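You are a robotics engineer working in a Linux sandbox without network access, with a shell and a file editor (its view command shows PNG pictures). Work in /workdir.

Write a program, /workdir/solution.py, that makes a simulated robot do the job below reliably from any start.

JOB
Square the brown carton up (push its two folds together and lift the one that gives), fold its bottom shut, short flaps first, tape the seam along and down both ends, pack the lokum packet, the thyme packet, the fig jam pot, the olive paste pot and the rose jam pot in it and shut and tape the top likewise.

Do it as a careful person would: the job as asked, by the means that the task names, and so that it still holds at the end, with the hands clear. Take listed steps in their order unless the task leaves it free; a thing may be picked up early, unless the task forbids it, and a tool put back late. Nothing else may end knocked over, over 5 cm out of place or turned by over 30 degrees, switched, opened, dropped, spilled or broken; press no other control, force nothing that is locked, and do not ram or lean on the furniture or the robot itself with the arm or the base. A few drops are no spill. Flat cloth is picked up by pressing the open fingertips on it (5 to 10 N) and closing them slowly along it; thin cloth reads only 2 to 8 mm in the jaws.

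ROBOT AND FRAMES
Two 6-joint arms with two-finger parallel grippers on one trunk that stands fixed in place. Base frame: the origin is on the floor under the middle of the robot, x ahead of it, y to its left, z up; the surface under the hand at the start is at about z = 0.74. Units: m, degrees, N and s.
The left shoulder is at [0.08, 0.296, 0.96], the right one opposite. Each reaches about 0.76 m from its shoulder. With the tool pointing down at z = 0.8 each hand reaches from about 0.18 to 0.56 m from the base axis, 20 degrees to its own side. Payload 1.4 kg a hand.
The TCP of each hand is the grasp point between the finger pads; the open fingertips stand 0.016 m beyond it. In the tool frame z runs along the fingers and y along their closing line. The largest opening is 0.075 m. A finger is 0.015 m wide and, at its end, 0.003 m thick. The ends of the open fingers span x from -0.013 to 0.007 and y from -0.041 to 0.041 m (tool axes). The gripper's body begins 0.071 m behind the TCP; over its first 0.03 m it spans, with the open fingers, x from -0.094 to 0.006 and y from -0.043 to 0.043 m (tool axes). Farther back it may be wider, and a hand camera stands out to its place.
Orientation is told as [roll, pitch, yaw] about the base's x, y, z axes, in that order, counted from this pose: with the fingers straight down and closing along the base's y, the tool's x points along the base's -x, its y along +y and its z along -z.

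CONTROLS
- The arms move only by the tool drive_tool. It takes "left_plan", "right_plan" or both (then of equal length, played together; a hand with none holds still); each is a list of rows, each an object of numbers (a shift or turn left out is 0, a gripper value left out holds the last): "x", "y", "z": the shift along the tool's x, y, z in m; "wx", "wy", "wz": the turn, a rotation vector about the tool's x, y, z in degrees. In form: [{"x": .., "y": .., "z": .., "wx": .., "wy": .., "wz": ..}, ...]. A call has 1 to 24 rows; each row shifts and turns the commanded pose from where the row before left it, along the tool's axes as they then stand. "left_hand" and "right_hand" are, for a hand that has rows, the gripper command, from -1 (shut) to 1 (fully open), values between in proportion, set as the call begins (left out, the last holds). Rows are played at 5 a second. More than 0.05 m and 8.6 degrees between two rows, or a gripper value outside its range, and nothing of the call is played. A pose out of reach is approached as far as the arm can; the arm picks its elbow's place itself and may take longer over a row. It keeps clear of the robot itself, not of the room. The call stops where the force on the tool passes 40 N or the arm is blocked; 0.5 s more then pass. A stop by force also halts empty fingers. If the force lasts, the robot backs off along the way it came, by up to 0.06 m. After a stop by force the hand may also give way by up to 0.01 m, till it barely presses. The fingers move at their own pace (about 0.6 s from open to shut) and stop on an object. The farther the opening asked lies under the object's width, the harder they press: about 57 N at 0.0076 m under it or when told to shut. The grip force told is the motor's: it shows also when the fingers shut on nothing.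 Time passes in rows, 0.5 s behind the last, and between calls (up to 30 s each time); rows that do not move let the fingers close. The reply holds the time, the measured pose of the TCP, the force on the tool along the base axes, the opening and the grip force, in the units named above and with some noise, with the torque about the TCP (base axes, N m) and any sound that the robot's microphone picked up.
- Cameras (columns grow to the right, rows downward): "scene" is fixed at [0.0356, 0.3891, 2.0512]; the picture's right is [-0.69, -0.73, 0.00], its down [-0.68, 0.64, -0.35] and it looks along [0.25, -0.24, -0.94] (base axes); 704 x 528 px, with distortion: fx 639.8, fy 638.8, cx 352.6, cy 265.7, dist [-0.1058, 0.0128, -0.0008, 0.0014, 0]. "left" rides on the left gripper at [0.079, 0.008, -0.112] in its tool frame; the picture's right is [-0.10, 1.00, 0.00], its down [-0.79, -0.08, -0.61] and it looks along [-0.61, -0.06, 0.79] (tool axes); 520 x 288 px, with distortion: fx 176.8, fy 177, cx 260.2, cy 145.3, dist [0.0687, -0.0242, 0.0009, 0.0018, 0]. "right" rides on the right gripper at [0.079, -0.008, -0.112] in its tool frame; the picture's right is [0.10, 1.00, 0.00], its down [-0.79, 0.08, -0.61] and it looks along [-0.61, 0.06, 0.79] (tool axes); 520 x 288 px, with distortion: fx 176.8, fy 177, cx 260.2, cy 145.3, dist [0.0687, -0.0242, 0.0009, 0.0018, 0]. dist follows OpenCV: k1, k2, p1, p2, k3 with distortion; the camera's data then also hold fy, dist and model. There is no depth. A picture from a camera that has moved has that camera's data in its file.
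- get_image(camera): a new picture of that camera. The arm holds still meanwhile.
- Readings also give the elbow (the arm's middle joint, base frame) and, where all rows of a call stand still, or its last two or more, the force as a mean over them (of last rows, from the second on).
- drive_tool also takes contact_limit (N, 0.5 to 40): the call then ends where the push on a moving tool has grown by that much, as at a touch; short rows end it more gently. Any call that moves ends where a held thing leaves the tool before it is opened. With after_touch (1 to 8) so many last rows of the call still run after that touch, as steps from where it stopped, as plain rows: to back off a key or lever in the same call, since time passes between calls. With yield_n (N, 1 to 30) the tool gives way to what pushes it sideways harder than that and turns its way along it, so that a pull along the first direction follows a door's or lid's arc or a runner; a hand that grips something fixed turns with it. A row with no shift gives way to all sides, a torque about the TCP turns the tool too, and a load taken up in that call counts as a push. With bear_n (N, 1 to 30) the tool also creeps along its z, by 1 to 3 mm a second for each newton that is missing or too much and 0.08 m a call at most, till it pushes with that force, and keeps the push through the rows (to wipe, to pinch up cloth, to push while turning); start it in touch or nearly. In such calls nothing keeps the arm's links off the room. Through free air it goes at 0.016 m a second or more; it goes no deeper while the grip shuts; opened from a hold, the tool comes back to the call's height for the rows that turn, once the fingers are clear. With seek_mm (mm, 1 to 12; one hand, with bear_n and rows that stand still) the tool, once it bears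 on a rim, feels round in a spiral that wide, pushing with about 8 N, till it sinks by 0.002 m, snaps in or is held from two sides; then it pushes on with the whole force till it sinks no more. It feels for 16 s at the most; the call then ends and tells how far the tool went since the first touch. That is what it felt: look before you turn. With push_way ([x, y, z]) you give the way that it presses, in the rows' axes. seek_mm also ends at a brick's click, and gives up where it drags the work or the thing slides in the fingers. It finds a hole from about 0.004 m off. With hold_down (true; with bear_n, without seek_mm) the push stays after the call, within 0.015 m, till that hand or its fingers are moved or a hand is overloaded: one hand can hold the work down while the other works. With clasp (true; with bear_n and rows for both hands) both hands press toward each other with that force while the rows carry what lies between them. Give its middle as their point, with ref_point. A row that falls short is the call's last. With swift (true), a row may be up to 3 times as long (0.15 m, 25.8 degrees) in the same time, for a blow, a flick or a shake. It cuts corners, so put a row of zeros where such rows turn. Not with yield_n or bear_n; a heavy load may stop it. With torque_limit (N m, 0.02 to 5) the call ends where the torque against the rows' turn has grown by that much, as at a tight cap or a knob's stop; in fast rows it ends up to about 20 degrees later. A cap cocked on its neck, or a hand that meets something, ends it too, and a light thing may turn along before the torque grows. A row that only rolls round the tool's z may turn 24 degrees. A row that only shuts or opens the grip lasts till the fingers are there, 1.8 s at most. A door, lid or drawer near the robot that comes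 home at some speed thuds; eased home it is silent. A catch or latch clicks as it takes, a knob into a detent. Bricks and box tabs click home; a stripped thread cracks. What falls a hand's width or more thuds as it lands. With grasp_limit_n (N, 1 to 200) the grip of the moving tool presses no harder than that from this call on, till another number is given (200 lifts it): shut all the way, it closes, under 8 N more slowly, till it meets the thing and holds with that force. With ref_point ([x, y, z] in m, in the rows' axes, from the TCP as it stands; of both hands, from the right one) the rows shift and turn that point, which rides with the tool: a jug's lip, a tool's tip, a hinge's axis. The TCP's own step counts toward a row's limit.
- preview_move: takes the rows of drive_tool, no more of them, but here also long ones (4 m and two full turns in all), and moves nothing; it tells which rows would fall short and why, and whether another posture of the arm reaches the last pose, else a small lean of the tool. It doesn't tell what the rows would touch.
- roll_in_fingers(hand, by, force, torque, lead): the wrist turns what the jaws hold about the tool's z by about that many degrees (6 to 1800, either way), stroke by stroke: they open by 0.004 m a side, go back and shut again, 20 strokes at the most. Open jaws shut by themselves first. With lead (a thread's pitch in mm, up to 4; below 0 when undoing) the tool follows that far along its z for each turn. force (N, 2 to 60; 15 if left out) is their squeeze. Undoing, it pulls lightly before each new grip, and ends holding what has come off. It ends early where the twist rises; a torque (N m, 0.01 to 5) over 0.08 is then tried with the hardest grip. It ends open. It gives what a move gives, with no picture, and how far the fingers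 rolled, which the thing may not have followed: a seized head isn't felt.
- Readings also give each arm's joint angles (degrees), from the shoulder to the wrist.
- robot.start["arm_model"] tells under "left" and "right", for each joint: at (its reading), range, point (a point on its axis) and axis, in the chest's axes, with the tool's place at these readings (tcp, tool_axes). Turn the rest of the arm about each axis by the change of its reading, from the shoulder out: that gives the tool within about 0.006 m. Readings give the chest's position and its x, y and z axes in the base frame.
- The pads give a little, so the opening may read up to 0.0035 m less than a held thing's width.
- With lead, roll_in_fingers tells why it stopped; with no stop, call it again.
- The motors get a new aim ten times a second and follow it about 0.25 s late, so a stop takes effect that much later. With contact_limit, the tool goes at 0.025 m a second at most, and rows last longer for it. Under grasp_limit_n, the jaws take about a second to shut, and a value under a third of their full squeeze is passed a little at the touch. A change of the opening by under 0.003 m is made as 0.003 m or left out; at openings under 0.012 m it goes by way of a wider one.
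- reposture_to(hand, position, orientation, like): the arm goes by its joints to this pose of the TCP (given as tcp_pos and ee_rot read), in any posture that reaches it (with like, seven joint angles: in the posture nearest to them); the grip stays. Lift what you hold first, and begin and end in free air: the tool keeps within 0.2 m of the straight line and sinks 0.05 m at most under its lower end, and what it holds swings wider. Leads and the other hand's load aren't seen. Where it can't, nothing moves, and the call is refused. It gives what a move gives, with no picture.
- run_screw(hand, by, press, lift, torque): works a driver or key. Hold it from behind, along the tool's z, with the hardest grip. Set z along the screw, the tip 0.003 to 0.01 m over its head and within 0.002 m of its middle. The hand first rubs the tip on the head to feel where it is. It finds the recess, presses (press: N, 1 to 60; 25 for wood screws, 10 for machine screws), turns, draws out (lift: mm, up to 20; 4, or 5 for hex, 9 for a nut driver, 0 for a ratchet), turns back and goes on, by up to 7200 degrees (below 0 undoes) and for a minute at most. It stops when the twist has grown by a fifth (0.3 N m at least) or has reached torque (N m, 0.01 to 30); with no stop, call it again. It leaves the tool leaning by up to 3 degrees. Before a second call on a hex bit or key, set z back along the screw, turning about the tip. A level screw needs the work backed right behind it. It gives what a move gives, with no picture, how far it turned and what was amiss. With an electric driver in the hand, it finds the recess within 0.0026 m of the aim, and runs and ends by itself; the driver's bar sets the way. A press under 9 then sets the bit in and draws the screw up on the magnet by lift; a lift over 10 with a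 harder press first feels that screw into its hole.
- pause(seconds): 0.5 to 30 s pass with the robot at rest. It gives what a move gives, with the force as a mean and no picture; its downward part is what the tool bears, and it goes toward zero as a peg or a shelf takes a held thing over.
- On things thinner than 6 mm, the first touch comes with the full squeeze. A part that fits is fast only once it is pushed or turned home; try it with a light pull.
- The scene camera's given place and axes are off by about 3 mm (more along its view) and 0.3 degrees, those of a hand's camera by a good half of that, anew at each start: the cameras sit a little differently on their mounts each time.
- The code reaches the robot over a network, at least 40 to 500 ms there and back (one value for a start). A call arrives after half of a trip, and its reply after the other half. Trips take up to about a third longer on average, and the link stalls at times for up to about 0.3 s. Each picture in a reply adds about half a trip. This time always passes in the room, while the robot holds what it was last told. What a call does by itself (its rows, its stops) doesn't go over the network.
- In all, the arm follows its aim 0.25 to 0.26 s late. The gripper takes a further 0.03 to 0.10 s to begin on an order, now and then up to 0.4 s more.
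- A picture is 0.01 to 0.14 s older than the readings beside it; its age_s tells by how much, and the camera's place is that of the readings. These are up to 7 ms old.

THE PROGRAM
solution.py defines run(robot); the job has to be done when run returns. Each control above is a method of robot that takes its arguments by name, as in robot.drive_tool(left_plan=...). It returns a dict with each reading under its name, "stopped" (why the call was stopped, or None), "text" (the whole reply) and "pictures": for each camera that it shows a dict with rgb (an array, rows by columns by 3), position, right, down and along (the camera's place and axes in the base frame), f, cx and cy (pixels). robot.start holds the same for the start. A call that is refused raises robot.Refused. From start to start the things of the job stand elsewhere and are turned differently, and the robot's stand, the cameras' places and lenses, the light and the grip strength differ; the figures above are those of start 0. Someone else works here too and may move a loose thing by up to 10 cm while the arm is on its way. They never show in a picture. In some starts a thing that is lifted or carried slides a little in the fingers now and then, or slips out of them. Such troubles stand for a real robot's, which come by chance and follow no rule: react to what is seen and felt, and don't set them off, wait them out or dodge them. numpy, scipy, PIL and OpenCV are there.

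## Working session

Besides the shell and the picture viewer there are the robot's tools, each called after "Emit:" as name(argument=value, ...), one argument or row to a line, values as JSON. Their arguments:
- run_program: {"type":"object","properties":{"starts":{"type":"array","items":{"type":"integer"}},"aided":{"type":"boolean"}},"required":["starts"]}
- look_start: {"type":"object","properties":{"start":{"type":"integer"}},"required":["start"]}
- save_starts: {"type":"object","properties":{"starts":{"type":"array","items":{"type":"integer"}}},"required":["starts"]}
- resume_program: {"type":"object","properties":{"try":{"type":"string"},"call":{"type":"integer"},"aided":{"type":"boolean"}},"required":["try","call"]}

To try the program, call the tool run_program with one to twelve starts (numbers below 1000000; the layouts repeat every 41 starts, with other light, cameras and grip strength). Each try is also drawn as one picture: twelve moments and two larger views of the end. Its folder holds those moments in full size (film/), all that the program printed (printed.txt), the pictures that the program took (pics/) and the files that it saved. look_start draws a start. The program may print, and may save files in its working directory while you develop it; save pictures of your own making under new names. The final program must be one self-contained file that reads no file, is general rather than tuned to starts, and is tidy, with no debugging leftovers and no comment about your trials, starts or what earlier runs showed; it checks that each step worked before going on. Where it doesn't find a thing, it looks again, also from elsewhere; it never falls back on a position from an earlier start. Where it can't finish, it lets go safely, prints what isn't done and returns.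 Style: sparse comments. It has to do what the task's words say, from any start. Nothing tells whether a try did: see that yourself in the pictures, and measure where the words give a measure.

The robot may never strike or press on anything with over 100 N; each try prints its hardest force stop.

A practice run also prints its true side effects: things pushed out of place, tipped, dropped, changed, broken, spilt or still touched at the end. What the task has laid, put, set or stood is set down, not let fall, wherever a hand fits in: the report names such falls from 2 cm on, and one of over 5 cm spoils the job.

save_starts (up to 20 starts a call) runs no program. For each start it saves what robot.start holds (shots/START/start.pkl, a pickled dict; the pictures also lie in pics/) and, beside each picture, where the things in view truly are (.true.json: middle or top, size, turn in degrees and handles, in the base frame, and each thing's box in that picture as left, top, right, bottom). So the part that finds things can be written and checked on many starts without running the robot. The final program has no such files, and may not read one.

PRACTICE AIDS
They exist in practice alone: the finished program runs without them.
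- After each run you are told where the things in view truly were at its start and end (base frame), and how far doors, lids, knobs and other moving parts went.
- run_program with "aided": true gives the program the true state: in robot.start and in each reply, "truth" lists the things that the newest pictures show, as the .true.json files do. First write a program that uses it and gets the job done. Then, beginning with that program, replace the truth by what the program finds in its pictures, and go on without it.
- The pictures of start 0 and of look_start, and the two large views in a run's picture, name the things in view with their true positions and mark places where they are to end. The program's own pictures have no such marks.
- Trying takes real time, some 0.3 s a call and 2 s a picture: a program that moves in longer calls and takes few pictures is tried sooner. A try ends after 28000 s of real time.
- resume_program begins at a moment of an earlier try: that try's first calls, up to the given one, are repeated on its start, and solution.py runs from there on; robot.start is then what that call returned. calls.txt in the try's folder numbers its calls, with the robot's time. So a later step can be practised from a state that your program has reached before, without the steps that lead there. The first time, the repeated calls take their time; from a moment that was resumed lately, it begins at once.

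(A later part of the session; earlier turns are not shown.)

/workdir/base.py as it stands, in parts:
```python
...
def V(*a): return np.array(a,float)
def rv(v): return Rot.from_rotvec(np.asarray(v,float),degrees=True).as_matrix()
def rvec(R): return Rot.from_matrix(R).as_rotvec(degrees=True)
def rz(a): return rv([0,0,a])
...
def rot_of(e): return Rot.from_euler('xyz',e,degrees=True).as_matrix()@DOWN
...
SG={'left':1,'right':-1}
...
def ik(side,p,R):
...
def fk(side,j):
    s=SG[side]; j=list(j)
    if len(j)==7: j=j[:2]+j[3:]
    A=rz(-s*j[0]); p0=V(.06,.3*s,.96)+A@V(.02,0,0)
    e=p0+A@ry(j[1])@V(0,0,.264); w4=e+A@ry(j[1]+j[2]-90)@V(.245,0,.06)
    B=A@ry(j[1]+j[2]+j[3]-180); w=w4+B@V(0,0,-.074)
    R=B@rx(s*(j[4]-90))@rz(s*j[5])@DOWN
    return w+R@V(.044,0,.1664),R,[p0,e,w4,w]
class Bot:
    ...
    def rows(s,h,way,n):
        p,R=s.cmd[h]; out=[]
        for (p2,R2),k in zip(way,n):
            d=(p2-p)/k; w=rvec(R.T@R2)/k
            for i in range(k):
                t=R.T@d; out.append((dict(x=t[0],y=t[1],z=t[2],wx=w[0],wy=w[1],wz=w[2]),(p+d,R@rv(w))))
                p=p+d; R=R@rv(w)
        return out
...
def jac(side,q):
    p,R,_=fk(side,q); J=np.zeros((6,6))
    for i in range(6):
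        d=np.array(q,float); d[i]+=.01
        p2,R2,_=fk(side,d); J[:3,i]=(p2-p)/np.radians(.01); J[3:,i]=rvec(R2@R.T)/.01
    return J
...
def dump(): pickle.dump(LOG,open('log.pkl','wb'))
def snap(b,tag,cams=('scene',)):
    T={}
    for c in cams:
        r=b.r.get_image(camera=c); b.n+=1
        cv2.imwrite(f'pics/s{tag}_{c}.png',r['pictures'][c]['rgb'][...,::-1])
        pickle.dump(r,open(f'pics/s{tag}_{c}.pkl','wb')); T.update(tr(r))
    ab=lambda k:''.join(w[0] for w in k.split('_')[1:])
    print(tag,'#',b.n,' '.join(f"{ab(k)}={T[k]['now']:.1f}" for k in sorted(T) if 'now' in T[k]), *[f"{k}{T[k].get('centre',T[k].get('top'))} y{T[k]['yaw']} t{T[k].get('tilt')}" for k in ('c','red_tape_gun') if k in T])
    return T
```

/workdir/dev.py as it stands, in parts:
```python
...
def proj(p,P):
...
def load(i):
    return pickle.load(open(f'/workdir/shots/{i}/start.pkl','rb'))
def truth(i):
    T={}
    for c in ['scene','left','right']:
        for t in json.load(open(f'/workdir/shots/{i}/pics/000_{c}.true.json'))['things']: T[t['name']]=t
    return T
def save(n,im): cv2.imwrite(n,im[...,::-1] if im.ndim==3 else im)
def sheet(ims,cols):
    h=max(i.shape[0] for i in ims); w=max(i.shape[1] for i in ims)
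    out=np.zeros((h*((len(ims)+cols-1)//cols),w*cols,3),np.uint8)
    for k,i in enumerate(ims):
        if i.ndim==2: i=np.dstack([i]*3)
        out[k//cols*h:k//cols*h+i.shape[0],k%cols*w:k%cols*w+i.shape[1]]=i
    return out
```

```bash
cd /workdir; cat > fitflat.py <<'E'
from dev import *
from base import *
import glob
from scipy.optimize import least_squares
from scipy import ndimage as ndi
def flat_segs():
    # u from left fold, v from the middle, z above table; outward normals in plane
    zl=lambda u:.007+.035*min(u,.14)
    S=[]
    for s in(-1,1):
        S+=[((.003,s*.118,zl(0)),(.137,s*.118,zl(.14)),(0,s,0)),((.143,s*.122,.012),(.337,s*.122,.012),(0,s,0)),
            ((.003,s*.052,.007),(.003,s*.118,.007),(-1,0,0)),((.337,s*.052,.012),(.337,s*.122,.012),(1,0,0))]
    S+=[((0,-.05,.007),(0,.05,.007),(-1,0,0)),((.34,-.05,.012),(.34,.05,.012),(1,0,0))]
    P=[];N=[]
    for a,b,n in S:
        a,b=V(*a),V(*b); k=int(np.linalg.norm(b-a)/.005)
        for t in (np.arange(k)+.5)/k: P.append(a+t*(b-a)); N.append(n)
    return np.array(P),np.array(N,float)
def moved(p,x):
    q=dict(p); D=rv(x[:3])
    for k in('right','down','along'): q[k]=D@p[k]
    q['position']=p['position']+np.array(x[3:])/1000; return q
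def fit(p,P,N,mask):
    im=cv2.GaussianBlur(p['rgb'].astype(np.float32),(0,0),.8)
    f=np.log(im[...,1]+10); sat=(im[...,0]-im[...,2])/(im.sum(2)+10)
    bad=(mask|(sat<.04)).astype(np.float32)
    x=np.zeros(6)
    for rad in(22,14,8,5,3,3):
        q=moved(p,x); a=proj(q,P); n=proj(q,P+N*.002)-a; n/=np.linalg.norm(n,axis=1)[:,None]
        t=np.arange(-rad,rad+.1,.25); S=np.nan_to_num(a[:,None]+t[None,:,None]*n[:,None],nan=-99)
        g=lambda im,d,c=np.nan: ndi.map_coordinates(im,[S[...,1]+d*np.nan_to_num(n[:,1:2]),S[...,0]+d*np.nan_to_num(n[:,0:1])],order=1,cval=c)
        e=g(f,-1)-g(f,1); e[(g(bad,-3,1)+g(bad,3,1)+g(bad,0,1))>0]=0; e=np.nan_to_num(e)
        k=e.argmax(1); ok=(e.max(1)>.1)&(k>0)&(k<len(t)-1)
        tgt=a+t[k][:,None]*n
        if ok.sum()<10: return x,0,9,None
        def res(x): return np.r_[np.nan_to_num(((proj(moved(p,x),P[ok])-tgt[ok])*n[ok]).sum(1)),x[:3]*.05,x[3:]*.02]
        s=least_squares(res,x,loss='cauchy',f_scale=max(.5,rad/5)); x=s.x
    return x,ok.sum(),np.median(np.abs(s.fun)),np.sqrt(np.diag(np.linalg.inv(s.jac.T@s.jac)))*.5
if __name__=='__main__':
  out=[]
  for st in(34,4):
    T=truth(st); c=V(*T['brown carton']['centre']); lw=V(*T['brown carton left wall']['centre']);bw=V(*T['brown carton back wall']['centre'])
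    R=rz(T['brown carton']['yaw']); o=((c-.1*R[:,0])+(lw-.07*R[:,0])+(bw-.24*R[:,0]))/3; o[2]=.74
    P,N=flat_segs(); P=P@R.T+o; N=N@R.T
    for h in SG:
        rs=[pickle.load(open(f,'rb')) for f in sorted(glob.glob(f'runs/008_start{st}/pics/v_{h}*'))]
        A=np.array([r['pictures'][h]['rgb'] for r in rs]).astype(float)
        sat=np.percentile((A[...,0]-A[...,2])/(A.sum(3)+10),75,axis=0)
        mask=ndi.binary_dilation(sat<.04,iterations=2)
        ims=[]
        for r in rs:
            p=r['pictures'][h]; x,n,e,sd=fit(p,P,N,mask)
            tp=np.array(r[h+'_tcp_pos']); Rt=rot_of(r[h+'_ee_rot'])
            dt=p['position']+x[3:]/1000+rv(x[:3])@(tp-p['position'])-tp
            if sd is not None: out.append(dict(st=st,h=h,j=r[h+'_joint angles'],x=x,dt=dt,n=n,e=e,sd=sd,cmd=r['cmd'],p=tp,R=Rt))
            if st==34: print(st,h[0],np.round(r[h+'_joint angles']).astype(int)[[0,1,3,4,5,6]],'rot_tool',(Rt.T@x[:3]).round(1),'dtcp',(dt*1000).round(1),n,round(e,2),None if sd is None else sd[3:].max().round(1))
            im=p['rgb'].copy()
            for uv in np.nan_to_num(proj(moved(p,x),P)): cv2.circle(im,tuple(int(round(a)) for a in uv),1,(0,255,0),-1)
            ims.append(im)
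    if st==34: save('v/a.png',sheet(ims[:6],3))
  pickle.dump(out,open('poseerr.pkl','wb'))
E
python3 fitflat.py
```

```text
Traceback (most recent call last):
  File "/workdir/fitflat.py", line 53, in <module>
    tp=np.array(r[h+'_tcp_pos']); Rt=rot_of(r[h+'_ee_rot'])
                ~^^^^^^^^^^^^^^
KeyError: 'left_tcp_pos'
```

View /workdir/v/a.png

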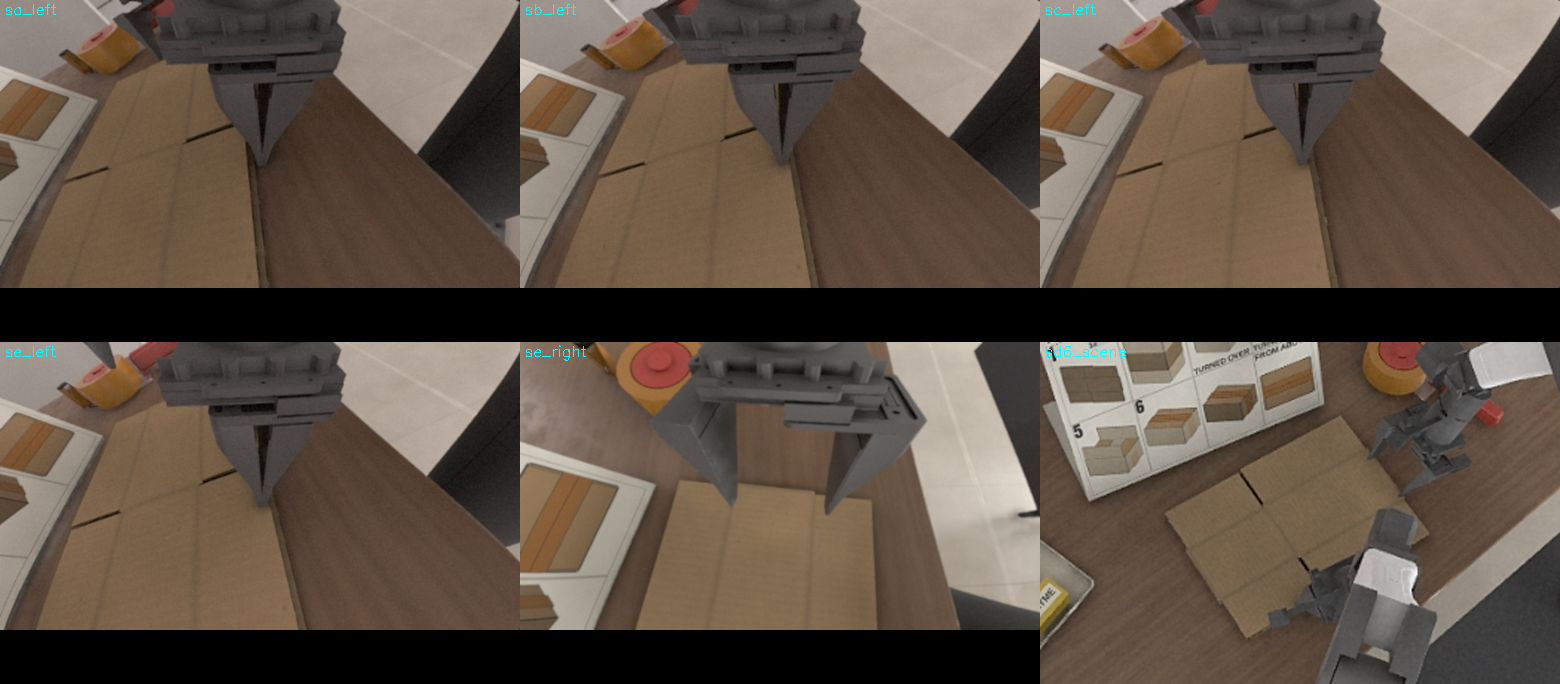

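```bash
cd /workdir; python3 - <<'E'
s=open('fitflat.py').read()
s=s.replace("            p=r['pictures'][h]; x,n","            e=[e for e in L if np.allclose(e['cmd'][h][0],r['cmd'][0])][0]; r.update({k:v for k,v in e['rep'].items() if k.startswith(h)})\n            p=r['pictures'][h]; x,n")
s=s.replace("    for h in SG:\n        rs","    L=pickle.load(open(f'runs/008_start{st}/log.pkl','rb'))\n    for h in SG:\n        rs")
open('fitflat.py','w').write(s)
E
python3 fitflat.py
```

```text
34 l [ 40  35  81  41  78 -39] rot_tool [ 40.5 -65.9 -28.5] dtcp [  27.3   13.7 -192. ] 0 9 None
34 l [ 46  25 110   8  86  69] rot_tool [-7.2 17.8 -2.2] dtcp [12.1  2.8 60.4] 92 0.28 7.7
34 l [42 48 55 69 82  7] rot_tool [-1.4  3.1  0.4] dtcp [ 1.  11.6 -5.6] 182 0.18 1.3
34 l [35 41 73 53 66 14] rot_tool [-1.6  2.6 -0.2] dtcp [-0.8 10.6 -9.6] 182 0.2 1.6
34 l [37 27 95 33 74 50] rot_tool [-2.8  1.6  0.2] dtcp [  0.5  12.8 -13. ] 162 0.29 1.4
34 l [38 33 78 51 76 86] rot_tool [-4.1 -0.5 -0.2] dtcp [ 1.6  9.2 -9.3] 151 0.02 2.0
34 l [ 54  25 109  14  92 -36] rot_tool [22.1 16.9 -1.5] dtcp [51.1 -7.7 15.1] 63 0.47 3.5
34 l [ 56  34  93  36 108 109] rot_tool [-3.9 -1.6  2.6] dtcp [ 3.  11.7 -8.9] 121 0.22 1.9
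34 l [ 42  28 100  28  83  50] rot_tool [-3.8  2.2  0.3] dtcp [ 0.2 10.5 -9.9] 176 0.3 0.9
34 l [ 40  28  98  29  72 102] rot_tool [-4.  -1.4 -0.2] dtcp [  1.2   7.8 -11.9] 146 0.16 2.3
34 l [ 48  12 122  12  91  59] rot_tool [-4.2  1.6  0.8] dtcp [  2.   10.9 -12.5] 180 0.24 0.9
34 l [ 28  20 115  16  60   2] rot_tool [-4.4 -0.9  2.2] dtcp [  2.9  -9.6 -40. ] 77 0.24 3.2
34 l [32 36 87 42 60 -8] rot_tool [ 3.6  1.8 -1.6] dtcp [  4.9   2.6 -33.7] 101 0.22 2.3
34 l [42 34 94 27 86 93] rot_tool [-4.  -1.   0.7] dtcp [  0.9  10.8 -13. ] 126 0.11 1.3
34 l [33 28 95 37 70 64] rot_tool [-3.6  0.9 -0.3] dtcp [ -1.8   7.8 -10.5] 163 0.15 1.3
34 l [ 38  25 103  23  78  87] rot_tool [-4.1 -0.4 -0.1] dtcp [  1.4   9.3 -13.3] 142 0.13 1.9
34 r [ 19   9 143 -12  81  62] rot_tool [  6.2 -89.2  52.3] dtcp [-139.1  -72.7   21.1] 0 9 None
34 r [10 29 92 62 68 77] rot_tool [ 2.3 -0.7 -1.4] dtcp [ 0.8 -1.  -2. ] 148 0.03 1.4
34 r [ -13   29  101   58   50 -101] rot_tool [ 8.4 11.7  2.1] dtcp [-40.2  17.4  23.5] 105 0.34 1.8
34 r [ 44  -2 139  16 111 105] rot_tool [-0.2 -3.6 -3.3] dtcp [  7.3 -14.7 -24.2] 118 0.24 1.8
34 r [ -8  44  85  72  47 -93] rot_tool [-11.5  -2.9  -0.9] dtcp [  4.3 -28.   32. ] 94 0.43 1.7
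34 r [20 25 89 61 77 44] rot_tool [ 2.8  0.8 -1.2] dtcp [ 2.1 -3.2 -1.6] 185 0.22 1.6
34 r [ 14  11 114  45  76  64] rot_tool [ 2.8  0.1 -1.6] dtcp [ 0.1 -2.4 -3.5] 166 0.07 1.2
34 r [  6  23 108  37  66  17] rot_tool [ 1.9  1.8 -1.1] dtcp [-0.2  1.5 -0.5] 115 0.26 3.0
34 r [ 43  17 110  41 115 -11] rot_tool [-0.3  2.9 -3.3] dtcp [ 6.4 -6.5  1.9] 140 0.17 2.2
34 r [  6  20 117  32  61  72] rot_tool [ 2.6 -0.2 -0.9] dtcp [ 0.4 -0.4 -4.2] 123 0.07 1.0
34 r [ 10  33 100  41  68  96] rot_tool [-6.4 -3.5 -4.8] dtcp [-29.3 -17.2  -6.1] 86 0.2 8.0
34 r [30 25 98 53 88 93] rot_tool [ 2.3 -1.3 -1.9] dtcp [ 0.6 -8.2 -3.9] 153 0.06 1.1
34 r [  0  25 104  43  53 -10] rot_tool [1.1 4.  1.3] dtcp [10.2  4.6  0.3] 53 0.15 5.7
34 r [  5   7 135  18  67  94] rot_tool [ 1.9 -0.9 -1.1] dtcp [-0.8 -2.4 -7.4] 108 0.15 3.4
34 r [ 33 -15 155   4 104  31] rot_tool [-9.3 -5.8 -8. ] dtcp [ 27.7 -30.9 -42.1] 26 0.46 2.0
34 r [29 26 93 54 92 19] rot_tool [ 2.   1.9 -2.2] dtcp [ 2.1 -3.3 -0.1] 156 0.14 1.3
```

```bash
cd /workdir; cat > /tmp/f.py <<'E'
import sys; sys.path.insert(0,'/workdir')
from base import *
from scipy.optimize import least_squares
D=pickle.load(open('poseerr.pkl','rb'))
for st in(34,4):
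  for h in SG:
    d=[e for e in D if e['st']==st and e['h']==h and e['n']>=105 and e['sd'][3:].max()<3.1 and np.linalg.norm(e['x'][:3])<8 and np.linalg.norm(e['dt'])<.025]
    def res(a,mode):
        r=[]
        for e in d:
            j=np.array(e['j'])[[0,1,3,4,5,6]]; p0,R0,_=fk(h,j); p,R,_=fk(h,j+a[:6])
            if mode>=1: p=p+R@a[6:9]/1000
            if mode>=2: R=R@rv(a[9:12]); p=p+a[12:15]/1000
            r.append(np.r_[((p-p0)-e['dt'])*1000,(rvec(R@R0.T)-e['x'][:3])*3])
        return np.array(r)
    for mode in(0,1,2):
        s=least_squares(lambda a:np.r_[res(a,mode).ravel(),a*.1],np.zeros(15),loss='soft_l1')
        print(st,h,len(d),mode,s.x.round(1)[:[6,9,15][mode]],'res mm',np.median(np.abs(res(s.x,mode)),0).round(1))
# friction
for st in(34,4):
  L=pickle.load(open(f'runs/008_start{st}/log.pkl','rb'))
  for h in SG:
    E=[];prev=None
    for e in L:
        qc=ik(h,*e['cmd'][h])[0]; q=np.array(e['rep'][h+'_joint angles'])[[0,1,3,4,5,6]]
        if prev is not None and np.abs(qc-prev).max()>1: E.append(np.r_[qc-q,np.sign(qc-prev)*(np.abs(qc-prev)>3)])
        prev=qc
    E=np.array(E)
    print(st,h,' '.join(f"j{i+1}: +{np.median(E[E[:,6+i]>0,i]):.2f} {np.median(E[E[:,6+i]<0,i]):.2f} sd{np.std(E[E[:,6+i]>0,i]):.2f} |" for i in range(6)))
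E
python3 /tmp/f.py
```

```text
34 left 11 0 [-0.8  2.3 -2.4  4.1  0.5 -1.7] res mm [0.4 0.7 1.4 0.4 1.2 0.5]
34 left 11 1 [-0.8  2.3 -2.3  4.   0.5 -1.7 -0.1 -0.4 -0.1] res mm [0.5 0.9 1.5 0.4 1.2 0.5]
34 left 11 2 [-0.8  0.7  0.1  2.8  0.2 -1.   0.9  0.4 -0.1 -0.6 -0.1  0.7  6.1 -3.1 -1. ] res mm [0.3 0.5 0.7 0.3 0.6 0.3]
34 right 8 0 [ 0.2  2.2 -3.   3.2  1.2 -1.9] res mm [1.4 1.2 0.6 0.3 0.3 0.3]
34 right 8 1 [-0.1  0.5 -3.   5.   1.2 -2.2 -2.6  2.9 10.6] res mm [2.  0.8 0.6 0.3 0.5 0.3]
34 right 8 2 [ 0.1 -0.4  1.3  1.6  1.2 -0.6 -2.5  1.   4.4 -0.1 -0.1 -1.4 10.6  3.3  6.8] res mm [0.6 0.5 0.3 0.4 0.4 0.3]
4 left 7 0 [ 0.2  2.2 -2.9  3.4  2.8 -0.1] res mm [1.7 1.  1.9 1.4 2.8 0.5]
4 left 7 1 [-0.1  1.7 -2.5  3.6  2.7 -0.3  0.2 -0.9  3.4] res mm [1.4 0.9 1.9 1.7 3.  0.5]
4 left 7 2 [ 1.5  0.5  0.7  1.   2.8  1.3  0.4 -1.4  7.1 -0.6 -0.1 -0.2 14.7  7.5  7.1] res mm [0.4 1.7 0.5 0.3 1.4 0.5]
4 right 10 0 [-0.3 -0.5  1.4 -2.7 -1.5 -1.8] res mm [1.1 1.4 2.8 0.6 1.  0.5]
4 right 10 1 [-0.3 -1.6  1.7 -2.  -1.5 -1.8 -3.2  2.8  4.3] res mm [0.5 0.8 1.9 0.8 0.9 0.5]
4 right 10 2 [ 0.2 -0.5  2.  -3.5 -1.8 -0.  -2.1  1.7  8.9  0.2 -0.4 -1.3 -0.7 -6.7  9.8] res mm [1.1 0.9 1.  0.4 1.  0.8]
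34 left j1: +0.08 -0.27 sd0.11 | j2: +1.01 -0.60 sd0.25 | j3: +0.34 -0.54 sd0.66 | j4: +0.30 -0.59 sd0.28 | j5: +0.33 -0.53 sd0.20 | j6: +0.32 -0.55 sd0.12 |
34 right j1: +0.24 -0.26 sd0.10 | j2: +0.68 -0.42 sd0.58 | j3: +0.06 -0.44 sd0.49 | j4: +0.43 -0.29 sd0.48 | j5: +0.49 -0.66 sd0.13 | j6: +0.45 -0.28 sd0.09 |
4 left j1: +8.74 9.44 sd5.54 | j2: +-0.91 -8.00 sd11.98 | j3: +-1.74 -4.67 sd6.31 | j4: +12.82 11.49 sd11.01 | j5: +18.28 15.07 sd7.31 | j6: +13.27 12.53 sd5.68 |
4 right j1: +0.14 -0.32 sd0.13 | j2: +0.72 -0.21 sd15.90 | j3: +0.46 -0.55 sd0.51 | j4: +0.45 -0.47 sd18.03 | j5: +0.59 -0.58 sd0.09 | j6: +0.26 -0.59 sd0.11 |
```

```bash
cd /workdir
cat > core.py <<'E'
import numpy as np
import cv2
from scipy import ndimage as ndi
from scipy.optimize import least_squares
from scipy.spatial.transform import Rotation

X, Y, Z = np.eye(3)
TABLE = 0.74
SIDE = {'left': 1, 'right': -1}


class Trouble(Exception):
    pass


def V(*a):
    return np.array(a, float)


def unit(v):
    return np.asarray(v, float) / np.linalg.norm(v)


def sind(a):
    return np.sin(np.radians(a))


def cosd(a):
    return np.cos(np.radians(a))


def wrap(a, period=360):
    return (a + period / 2) % period - period / 2


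def heading(v):
    return np.degrees(np.arctan2(v[1], v[0]))


def turn(v):
    return cv2.Rodrigues(np.radians(np.asarray(v, float)))[0]


def turn_of(R):
    return Rotation.from_matrix(R).as_rotvec(degrees=True)


def rx(a):
    c, s = cosd(a), sind(a)
    return np.array([[1, 0, 0], [0, c, -s], [0, s, c]])


def ry(a):
    c, s = cosd(a), sind(a)
    return np.array([[c, 0, s], [0, 1, 0], [-s, 0, c]])


def rz(a):
    c, s = cosd(a), sind(a)
    return np.array([[c, -s, 0], [s, c, 0], [0, 0, 1]])


def axes(z, x=None, y=None):
    z = unit(z)
    if y is None:
        y = np.cross(z, x)
    y = unit(y - z * np.dot(y, z))
    return np.column_stack([np.cross(y, z), y, z])


class Pose:
    def __init__(self, p=(0, 0, 0), R=np.eye(3)):
        self.p, self.R = np.array(p, float), np.array(R, float)

    def __matmul__(self, other):
        if isinstance(other, Pose):
            return Pose(self.p + self.R @ other.p, self.R @ other.R)
        return np.asarray(other, float) @ self.R.T + self.p

    def __add__(self, shift):
        return Pose(self.p + shift, self.R)

    def inv(self):
        return Pose(-self.R.T @ self.p, self.R.T)

    def toward(self, other, t):
        return Pose(self.p + t * (other.p - self.p), self.R @ turn(t * turn_of(self.R.T @ other.R)))

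    def gap(self, other):
        return np.linalg.norm(self.p - other.p), np.linalg.norm(turn_of(self.R.T @ other.R))


# ---------------------------------------------------------------- arms

DOWN = np.diag([-1.0, 1.0, -1.0])
TIP = V(-0.003, 0, 0.016)
WRIST_TO_TCP = V(0.044, 0, 0.1664)
UPPER, FORE = 0.264, V(0.245, 0, 0.06)
LOW, HIGH = V(-148, -88, 2, -88, 2, -118), V(173, 118, 175, 88, 178, 118)
STIFFNESS = V(80, 80, 80, 10, 10, 10)
FRICTION = V(0.25, 0.6, 0.45, 0.42, 0.5, 0.42)


def tip_at(p, R, tip=TIP):
    return Pose(p - R @ tip, R)


def chain(hand, q):
    """The tool's pose, and each joint's point and axis."""
    s = SIDE[hand]
    A = rz(-s * q[0])
    base = V(0.06, 0.3 * s, 0.96)
    shoulder = base + 0.02 * A[:, 0]
    elbow = shoulder + A @ ry(q[1]) @ V(0, 0, UPPER)
    knuckle = elbow + A @ ry(q[1] + q[2] - 90) @ FORE
    B = A @ ry(q[1] + q[2] + q[3] - 180)
    wrist = knuckle - 0.074 * B[:, 2]
    R = B @ rx(s * (q[4] - 90)) @ rz(s * q[5]) @ DOWN
    points = np.array([base, shoulder, elbow, knuckle, wrist, wrist])
    spins = np.array([-s * Z, A[:, 1], A[:, 1], A[:, 1], s * B[:, 0], -s * R[:, 2]])
    return Pose(wrist + R @ WRIST_TO_TCP, R), points, spins


def forward(hand, q):
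    return chain(hand, q)[0]


def solve(hand, pose):
    """The joint angles for a pose, and the degrees left to the nearest limit."""
    s = SIDE[hand]
    w = pose.p - pose.R @ WRIST_TO_TCP - V(0.06, 0.3 * s, 0.96)
    swing = heading(w)
    M = rz(-swing) @ pose.R @ DOWN
    pitch = np.degrees(np.arctan2(M[0, 2], M[2, 2]))
    lean = -np.degrees(np.arcsin(np.clip(M[1, 2], -1, 1)))
    roll = np.degrees(np.arctan2(M[1, 0], M[1, 1]))
    r = np.hypot(w[0], w[1]) - 0.02 + 0.074 * sind(pitch)
    h = w[2] + 0.074 * cosd(pitch)
    d, fore = np.hypot(r, h), np.linalg.norm(FORE)

    def corner(a, b, c):
        return np.degrees(np.arccos(np.clip((a * a + b * b - c * c) / (2 * a * b), -1, 1)))

    elbow = 180 - corner(UPPER, fore, d) + heading(FORE[[0, 2]])
    shoulder = np.degrees(np.arctan2(r, h)) - corner(UPPER, d, fore)
    q = V(-s * swing, shoulder, elbow, wrap(pitch + 180 - shoulder - elbow), 90 + s * lean, s * roll)
    return q, min((q - LOW).min(), (HIGH - q).min(), (0.509 - d) * 500)


def torques(hand, q, force, at=TIP):
    pose, points, spins = chain(hand, q)
    return np.cross(spins, pose @ at - points) @ force


class Aim:
    """A true pose of the tool, with the force that its point `at` is to exert."""

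    def __init__(self, pose, force=(0, 0, 0), at=TIP):
        self.pose, self.force, self.at = pose, np.array(force, float), at


class Arm:
    def __init__(self, hand):
        self.hand = hand
        self.offset = np.zeros(6)
        self.drag = np.zeros(6)
        self.trim = np.zeros(6)
        self.load = None

    def read(self, reply):
        said = Pose(reply[self.hand + '_tcp_pos'],
                    Rotation.from_euler('xyz', reply[self.hand + '_ee_rot'], degrees=True).as_matrix() @ DOWN)
        self.said = said
        self.q = np.delete(np.array(reply[self.hand + '_joint angles'], float), 2)
        self.width = reply[self.hand + '_gripper_width']
        self.felt = np.array(reply[self.hand + '_ft_force'])

    @property
    def pose(self):
        return forward(self.hand, self.q + self.offset)

    @property
    def tip(self):
        return self.pose @ TIP

    def restart(self):
        self.sent = self.said
        self.aim = Aim(self.pose)
        self.wanted = self.q.copy()
        self.drag = np.zeros(6)
        self.trim = np.zeros(6)

    def bend(self, q, aim):
        torque = torques(self.hand, q, aim.force, aim.at)
        if self.load:
            torque = torque + torques(self.hand, q, self.load[0] * Z, self.load[1])
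        return np.degrees(torque / STIFFNESS)

    def command(self, aim, wanted, drag):
        """The motors' pose for an aim: offsets, friction and give are allowed for."""
        true, _ = solve(self.hand, aim.pose)
        q = true - self.offset
        drag = np.clip(drag + 2 * (q - wanted), -FRICTION, FRICTION)
        motors = np.clip(q + drag + self.trim + self.bend(true, aim), LOW + 0.5, HIGH - 0.5)
        motors[2] = max(motors[2], 31)
        return forward(self.hand, motors), q, drag

    def room(self, pose):
        q, room = solve(self.hand, pose)
        q = q - self.offset
        return min(room + 3, (q - LOW).min(), (HIGH - q).min(), (q[2] - 31) / 2)


def row(a, b):
    step = a.inv() @ b
    return dict(zip(('x', 'y', 'z', 'wx', 'wy', 'wz'), map(float, np.r_[step.p, turn_of(step.R)])))


class Rig:
    def __init__(self, robot):
        self.robot = robot
        self.arms = {hand: Arm(hand) for hand in SIDE}
        self.left, self.right = self.arms['left'], self.arms['right']
        self.take(robot.start)
        for arm in self.arms.values():
            arm.restart()

    def take(self, reply):
        self.reply = reply
        for arm in self.arms.values():
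            arm.read(reply)

    def between(self, hand, a, b, t, joints):
        if joints:
            qa, qb = solve(hand, a.pose)[0], solve(hand, b.pose)[0]
            pose = forward(hand, qa + t * (qb - qa))
        else:
            pose = a.pose.toward(b.pose, t)
        return Aim(pose, a.force + t * (b.force - a.force), b.at if b.force.any() else a.at)

    def move(self, left=None, right=None, speed=0.15, spin=35, joints=False, wait=0, grip=None, **options):
        """Takes the hands through their aims, both in step. False if the robot stopped short."""
        ways = {hand: [a if isinstance(a, Aim) else Aim(a) for a in (way if isinstance(way, list) else [way])]
                for hand, way in (('left', left), ('right', right)) if way is not None}
        state = {hand: (self.arms[hand].aim, self.arms[hand].sent, self.arms[hand].wanted, self.arms[hand].drag)
                 for hand in ways}
        steps = []
        for k in range(len(next(iter(ways.values())))):
            count = 1
            for hand, way in ways.items():
                shift, angle = state[hand][0].pose.gap(way[k].pose)
                push = np.linalg.norm(state[hand][0].force - way[k].force)
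                count = max(count, int(np.ceil(max(5 * shift / speed, 5 * angle / spin, push / 3) - 1e-6)))
            for _ in range(12):
                now, part = state, []
                for i in range(1, count + 1):
                    new = {}
                    for hand, way in ways.items():
                        aim = self.between(hand, state[hand][0], way[k], i / count, joints)
                        new[hand] = (aim,) + self.arms[hand].command(aim, *now[hand][2:])
                    part.append(({hand: row(now[hand][1], new[hand][1]) for hand in ways}, new))
                    worst = max(max(now[hand][1].gap(new[hand][1]) / V(0.048, 8.4)) for hand in ways)
                    now = new
                    if worst > 1:
                        break
                else:
                    break
                count = int(count * 1.3) + 1
            else:
                raise Trouble('the arm has no way there')
            steps += part
            state = now
        steps += [({hand: {'x': 0.0} for hand in ways}, state)] * wait
        size = int(np.ceil(len(steps) / np.ceil(len(steps) / 24)))
        for first in range(0, len(steps), size):
            part = steps[first:first + size]
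            call = {hand + '_plan': [rows[hand] for rows, _ in part] for hand in ways}
            call.update({hand + '_hand': float(value) for hand, value in (grip or {}).items()})
            self.take(self.robot.drive_tool(**call, **options))
            if self.reply['stopped']:
                for hand in ways:
                    self.arms[hand].restart()
                return False
            for hand in ways:
                arm = self.arms[hand]
                arm.aim, arm.sent, arm.wanted, arm.drag = part[-1][1][hand]
        return True

    def jaws(self, hand, width, force=None):
        options = {} if force is None else {'grasp_limit_n': force}
        self.move(**{hand: self.arms[hand].aim}, wait=3 if force is None else 6,
                  grip={hand: np.clip(width / 0.0375 - 1, -1, 1)}, **options)
        return self.arms[hand].width

    def settle(self, *hands):
        """In free air: takes out what is left of the joints' error."""
        for hand in hands:
            arm = self.arms[hand]
            error = arm.wanted - arm.q
            far = np.abs(error) > 0.15
            same = np.sign(error) == np.sign(arm.drag)
            arm.trim = np.clip(arm.trim + np.where(far & same, error, 0.5 * error * far), -1.5, 1.5)
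            arm.drag = np.where(far, np.sign(error) * FRICTION, arm.drag)
        self.move(**{hand: self.arms[hand].aim for hand in hands}, wait=1)
E
cat > lab.py <<'E'
import pickle, os
from core import *
np.set_printoptions(precision=4,suppress=True,linewidth=200)
OFF={34:dict(left=V(-.8,2.3,-2.4,4.1,.5,-1.7),right=V(.2,2.2,-3,3.2,1.2,-1.9))}
def tr(rep):
    return {t['name'].replace('brown carton','c').replace(' flap','').replace(' ','_'):t for t in rep.get('truth',[])}
class Counted:
    def __init__(s,r): s.r=r; s.n=0; s.start=r.start; s.Refused=r.Refused; s.log=[]
    def __getattr__(s,k):
        f=getattr(s.r,k)
        def g(**a):
            out=f(**a); s.n+=1
            if out.get('stopped'): print('  STOP#',s.n,out['stopped'][:110])
            ex=[l for l in out.get('text','').split('\n') if l and not l.startswith(('time','left_','right_','chest','left joints','right joints','truth','stopped','picture','scene','left:','right:'))]
            if ex and k!='get_image': print('  TXT#',s.n,' | '.join(ex)[:200])
            return out
        return g
def lab(robot,st=34):
    g=Rig(Counted(robot))
    if st:
        for h in SIDE: g.arms[h].offset=OFF[st][h]; g.arms[h].restart()
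    return g
def show(g,tag='',hands=SIDE):
    for h in hands:
        a=g.arms[h]
        print(f"{tag} #{g.robot.n} {h[0]} tip{(a.tip*1000).round(0)} err{((a.tip-a.aim.pose@TIP)*1000).round(1)} rot{turn_of(a.pose.R@a.aim.pose.R.T).round(1)} F{a.felt} w{a.width}")
def snap(g,tag,cams=('scene',),quiet=False):
    T={}
    for c in cams:
        r=g.robot.get_image(camera=c)
        r['q']={h:g.arms[h].q for h in SIDE}; r['offset']={h:g.arms[h].offset for h in SIDE}; r['width']={h:g.arms[h].width for h in SIDE}
        cv2.imwrite(f'pics/s{tag}_{c}.png',r['pictures'][c]['rgb'][...,::-1])
        pickle.dump(r,open(f'pics/s{tag}_{c}.pkl','wb')); T.update(tr(r))
    ab=lambda k:''.join(w[0] for w in k.split('_')[1:])
    if not quiet: print(tag,f'#{g.robot.n}',' '.join(f"{ab(k)}={T[k]['now']:.0f}" for k in sorted(T) if 'now' in T[k]), *[f"{k[-3:]}{T[k].get('centre',T[k].get('top'))} y{T[k]['yaw']:.0f} t{T[k].get('tilt')}" for k in ('c','red_tape_gun') if k in T])
    return T
E
cat > solution.py <<'E'
import sys
sys.path.insert(0,'/workdir')
from lab import *
def run(robot):
    g=lab(robot); T=tr(robot.start)
    R=rz(T['c']['yaw']); u,v=R[:,0],R[:,1]
    F=Pose(V(*T['c']['centre'][:2],TABLE)-.1*u,R)
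    RL=axes(-Z+.3*u,x=-v); RR=axes(-Z+.15*v,x=u)
    L=lambda z: tip_at(F@(.06,0,z),RL)
    S=lambda d,z: tip_at(F@(.29,-.122-.003+d,z),RR)
    g.move(left=L(.06),right=S(-.02,.05),grip=dict(left=-1,right=-1),joints=True); show(g)
    g.move(left=L(.02),right=S(-.015,.015),speed=.06); show(g)
    g.settle('left','right'); show(g,'settled')
    g.move(left=Aim(L(.008),-12*Z),right=Aim(S(-.015,0),-1*Z),speed=.03,wait=1); show(g)
    g.move(right=Aim(S(0,0.001),4*v),speed=.03,wait=1); show(g,'in',['right'])
    H=F@(.29,-.052,.009)
    for a in (10,20,40,60,90,110):
        r=.070 if a<15 else .06
        p=H+r*(-cosd(a)*v+sind(a)*Z)+.003*(-sind(a)*v-cosd(a)*Z)
        g.move(right=Aim(tip_at(p,axes(-Z+(.15+a/100)*v,x=u)),(3 if a<25 else 0)*v+Z),speed=.04,wait=1); show(g,a,['right']); snap(g,f'a{a}')
    snap(g,'b',['right'])
    g.move(right=g.right.aim.pose+(-.08*v+.03*Z)); snap(g,'c',['scene','right'])
    g.take(g.robot.pause(seconds=10)); snap(g,'d')
E
```

```text
(no output)
```

Emit:
run_program(
  starts=[34],
  aided=true,
)

```text
start 34: the program ran to its end; ended at 32 s after 23 calls; force stops 0; side effects: w carton left is still touched; picture: runs/009_start34/film.png
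truly, at the start (base frame, m): brown carton middle [0.444, -0.048, 0.742], turned -100.0 degrees; lokum packet middle [0.545, 0.395, 0.759], turned -77.0 degrees; brown carton inside top [0.4, -0.04, 0.813], turned -100.0 degrees; thyme packet middle [0.571, 0.278, 0.761], turned -77.0 degrees; fig jam pot middle [0.614, 0.441, 0.765], turned -77.0 degrees; olive paste pot middle [0.632, 0.363, 0.765], turned -77.0 degrees; rose jam pot middle [0.649, 0.285, 0.765], turned -77.0 degrees; brown carton left bottom flap middle [0.368, -0.004, 0.748], turned to 0.0 degrees (shut 90.0, open 0.0); brown carton front bottom flap middle [0.359, -0.033, 0.742], turned to 0.0 degrees (shut 90.0, open 0.0); brown carton back bottom flap middle [0.334, -0.171, 0.751], turned to 0.0 degrees (shut 90.0, open 0.0); brown carton left wall middle [0.449, -0.019, 0.748], turned to 2.0 degrees (shut 90.0, open 0.0); brown carton back wall middle [0.419, -0.186, 0.751], turned to 178.0 degrees (shut 90.0, open 0.0); brown carton left top flap middle [0.53, -0.033, 0.748], turned to 0.0 degrees (shut 90.0, open 0.0); brown carton front top flap middle [0.529, -0.063, 0.742], turned to 0.0 degrees (shut 90.0, open 0.0); brown carton back top flap middle [0.504, -0.201, 0.751], turned to 0.0 degrees (shut 90.0, open 0.0)
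truly, at the end (base frame, m): brown carton middle [0.447, -0.049, 0.742], turned -98.0 degrees; lokum packet middle [0.545, 0.395, 0.759], turned -77.0 degrees; brown carton inside top [0.402, -0.043, 0.813], turned -98.0 degrees; thyme packet middle [0.571, 0.278, 0.761], turned -77.0 degrees; fig jam pot middle [0.614, 0.441, 0.765], turned -77.0 degrees; olive paste pot middle [0.632, 0.363, 0.765], turned -77.0 degrees; rose jam pot middle [0.649, 0.285, 0.765], turned -77.0 degrees; brown carton left wall middle [0.451, -0.019, 0.748], turned to 2.0 degrees (shut 90.0, open 0.0); brown carton left top flap middle [0.533, -0.031, 0.748], turned to 0.0 degrees (shut 90.0, open 0.0); brown carton left bottom flap middle [0.369, -0.007, 0.748], turned to 0.0 degrees (shut 90.0, open 0.0); brown carton front top flap middle [0.532, -0.062, 0.742], turned to 0.0 degrees (shut 90.0, open 0.0); brown carton front bottom flap middle [0.361, -0.037, 0.742], turned to 0.0 degrees (shut 90.0, open 0.0); brown carton right bottom flap middle [0.34, -0.205, 0.744], turned to -0.1 degrees (shut 90.0, open 0.0); brown carton back bottom flap middle [0.341, -0.175, 0.751], turned to -1.0 degrees (shut 90.0, open 0.0); brown carton right wall middle [0.422, -0.218, 0.744], turned to 2.0 degrees (shut 90.0, open 0.0); brown carton back wall middle [0.426, -0.188, 0.751], turned to 178.0 degrees (shut 90.0, open 0.0)
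truly, parts that move: brown carton left bottom flap turns from 90 (shut) to 0 (open) degrees: 0 at the start, 0 to 0 on the way, 0 at the end; brown carton front bottom flap turns from 90 (shut) to 0 (open) degrees: 0 at the start, 0 to 0 on the way, 0 at the end; brown carton back bottom flap turns from 90 (shut) to 0 (open) degrees: 0 at the start, -1 to 0.5 on the way, -1 at the end; brown carton left wall turns from 90 (shut) to 0 (open) degrees: 2 at the start, 2 to 2 on the way, 2 at the end; brown carton back wall turns from 90 (shut) to 0 (open) degrees: 178 at the start, 178 to 178 on the way, 178 at the end; brown carton left top flap turns from 90 (shut) to 0 (open) degrees: 0 at the start, 0 to 0 on the way, 0 at the end; brown carton front top flap turns from 90 (shut) to 0 (open) degrees: 0 at the start, 0 to 0 on the way, 0 at the end; brown carton back top flap turns from 90 (shut) to 0 (open) degrees: 0 at the start, 0 to 0 on the way, 0 at the end
 #1 l tip[451. -10. 802.] err[ 0.4 -1.7  1.8] rot[-0.2 -0.4  0.1] F[-13.    7.4   0.1] w0.0
 #1 r tip[ 267. -211.  790.] err[-1.1 -0.6  0.3] rot[-0.2  0.2 -0.1] F[ 0.9  3.  -2. ] w0.0
 #2 l tip[452. -11. 762.] err[ 0.7 -2.   2. ] rot[-0.4 -0.1  0.2] F[-0.2  0.3  2.6] w0.0
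 #2 r tip[ 272. -214.  754.] err[-0.8 -2.8 -1.1] rot[-0.3 -0.   0.2] F[-0.5  1.1  1.9] w0.0
settled #3 l tip[450.  -9. 757.] err[-0.6 -0.5 -2.7] rot[ 0.2 -0.  -0.2] F[-6.2  3.4  0.4] w0.0
settled #3 r tip[ 272. -211.  754.] err[-1.6 -0.1 -0.9] rot[-0.   0.6 -0.2] F[-1.4 -1.6  0.4] w0.0
 #4 l tip[448.  -3. 742.] err[-2.8  5.1 -6.4] rot[ 1.9 -0.  -0.7] F[ 7.8 -4.3 11.6] w0.0
 #4 r tip[ 271. -209.  741.] err[-1.8  1.3  0.8] rot[ 0.3  0.4 -0.3] F[-0.6 -1.4  7.3] w0.0
in #5 r tip[ 294. -211.  743.] err[6.6 2.  1.6] rot[ 0.  -1.1  0.1] F[-5.   1.   1.5] w0.0
10 #6 r tip[ 313. -207.  766.] err[21.2  7.   7.6] rot[ 1.  -4.5 -0.3] F[ 1.6 -0.4 -0.6] w0.0
a10 #7 bb=-1 bt=0 bw=178 fb=0 ft=0 lb=0 lt=0 lw=2 c[0.447, -0.049, 0.742] y-98 t0
20 #8 r tip[ 325. -209.  776.] err[21.5  6.7  9.4] rot[ 0.7 -4.7 -0.5] F[ 2.9  1.9 -1.1] w0.0
a20 #9 bb=-1 bt=0 bw=178 fb=0 ft=0 lb=0 lt=0 lw=2 c[0.447, -0.049, 0.742] y-98 t0
40 #10 r tip[ 315. -216.  786.] err[1.9 1.5 0.8] rot[ 0.1 -0.3  0.1] F[ 3.3  1.1 -2.8] w0.0
a40 #11 bb=-1 bt=0 bw=178 fb=0 ft=0 lb=0 lt=0 lw=2 c[0.447, -0.049, 0.742] y-98 t0
60 #12 r tip[ 330. -219.  803.] err[2.4 1.6 3.6] rot[ 0.2 -0.6  0.2] F[ 1.7  1.6 -1.5] w0.0
a60 #13 bb=-1 bt=0 bw=178 fb=0 ft=0 lb=0 lt=0 lw=2 c[0.447, -0.049, 0.742] y-98 t0
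90 #14 r tip[ 359. -224.  811.] err[2.3 1.7 2.1] rot[ 0.  -0.7 -0.1] F[0.  1.7 2.8] w0.0
a90 #15 bb=-1 bt=0 bw=178 fb=0 ft=0 lb=0 lt=0 lw=2 c[0.447, -0.049, 0.742] y-98 t0
110 #16 r tip[ 379. -229.  808.] err[ 1.9 -0.1  2. ] rot[ 0.  -0.6 -0.3] F[-0.5  0.7  2.6] w0.0
a110 #17 bb=-1 bt=0 bw=178 fb=0 ft=0 lb=0 lt=0 lw=2 c[0.447, -0.049, 0.742] y-98 t0 gun[0.514, -0.446, 0.769] y7 t0
b #18 bb=-1 bw=178 fb=0 ft=0 lb=0 lt=0 lw=2 rb=-0 rw=2 c[0.447, -0.049, 0.742] y-98 t0
c #21 bb=-1 bw=178 fb=0 ft=0 lb=0 lt=0 lw=2 rb=-0 rw=2 c[0.447, -0.049, 0.742] y-98 t0
d #23 bb=-1 bw=178 fb=0 ft=0 lb=0 lt=0 lw=2 rb=-0 rw=2 c[0.447, -0.049, 0.742] y-98 t0
```

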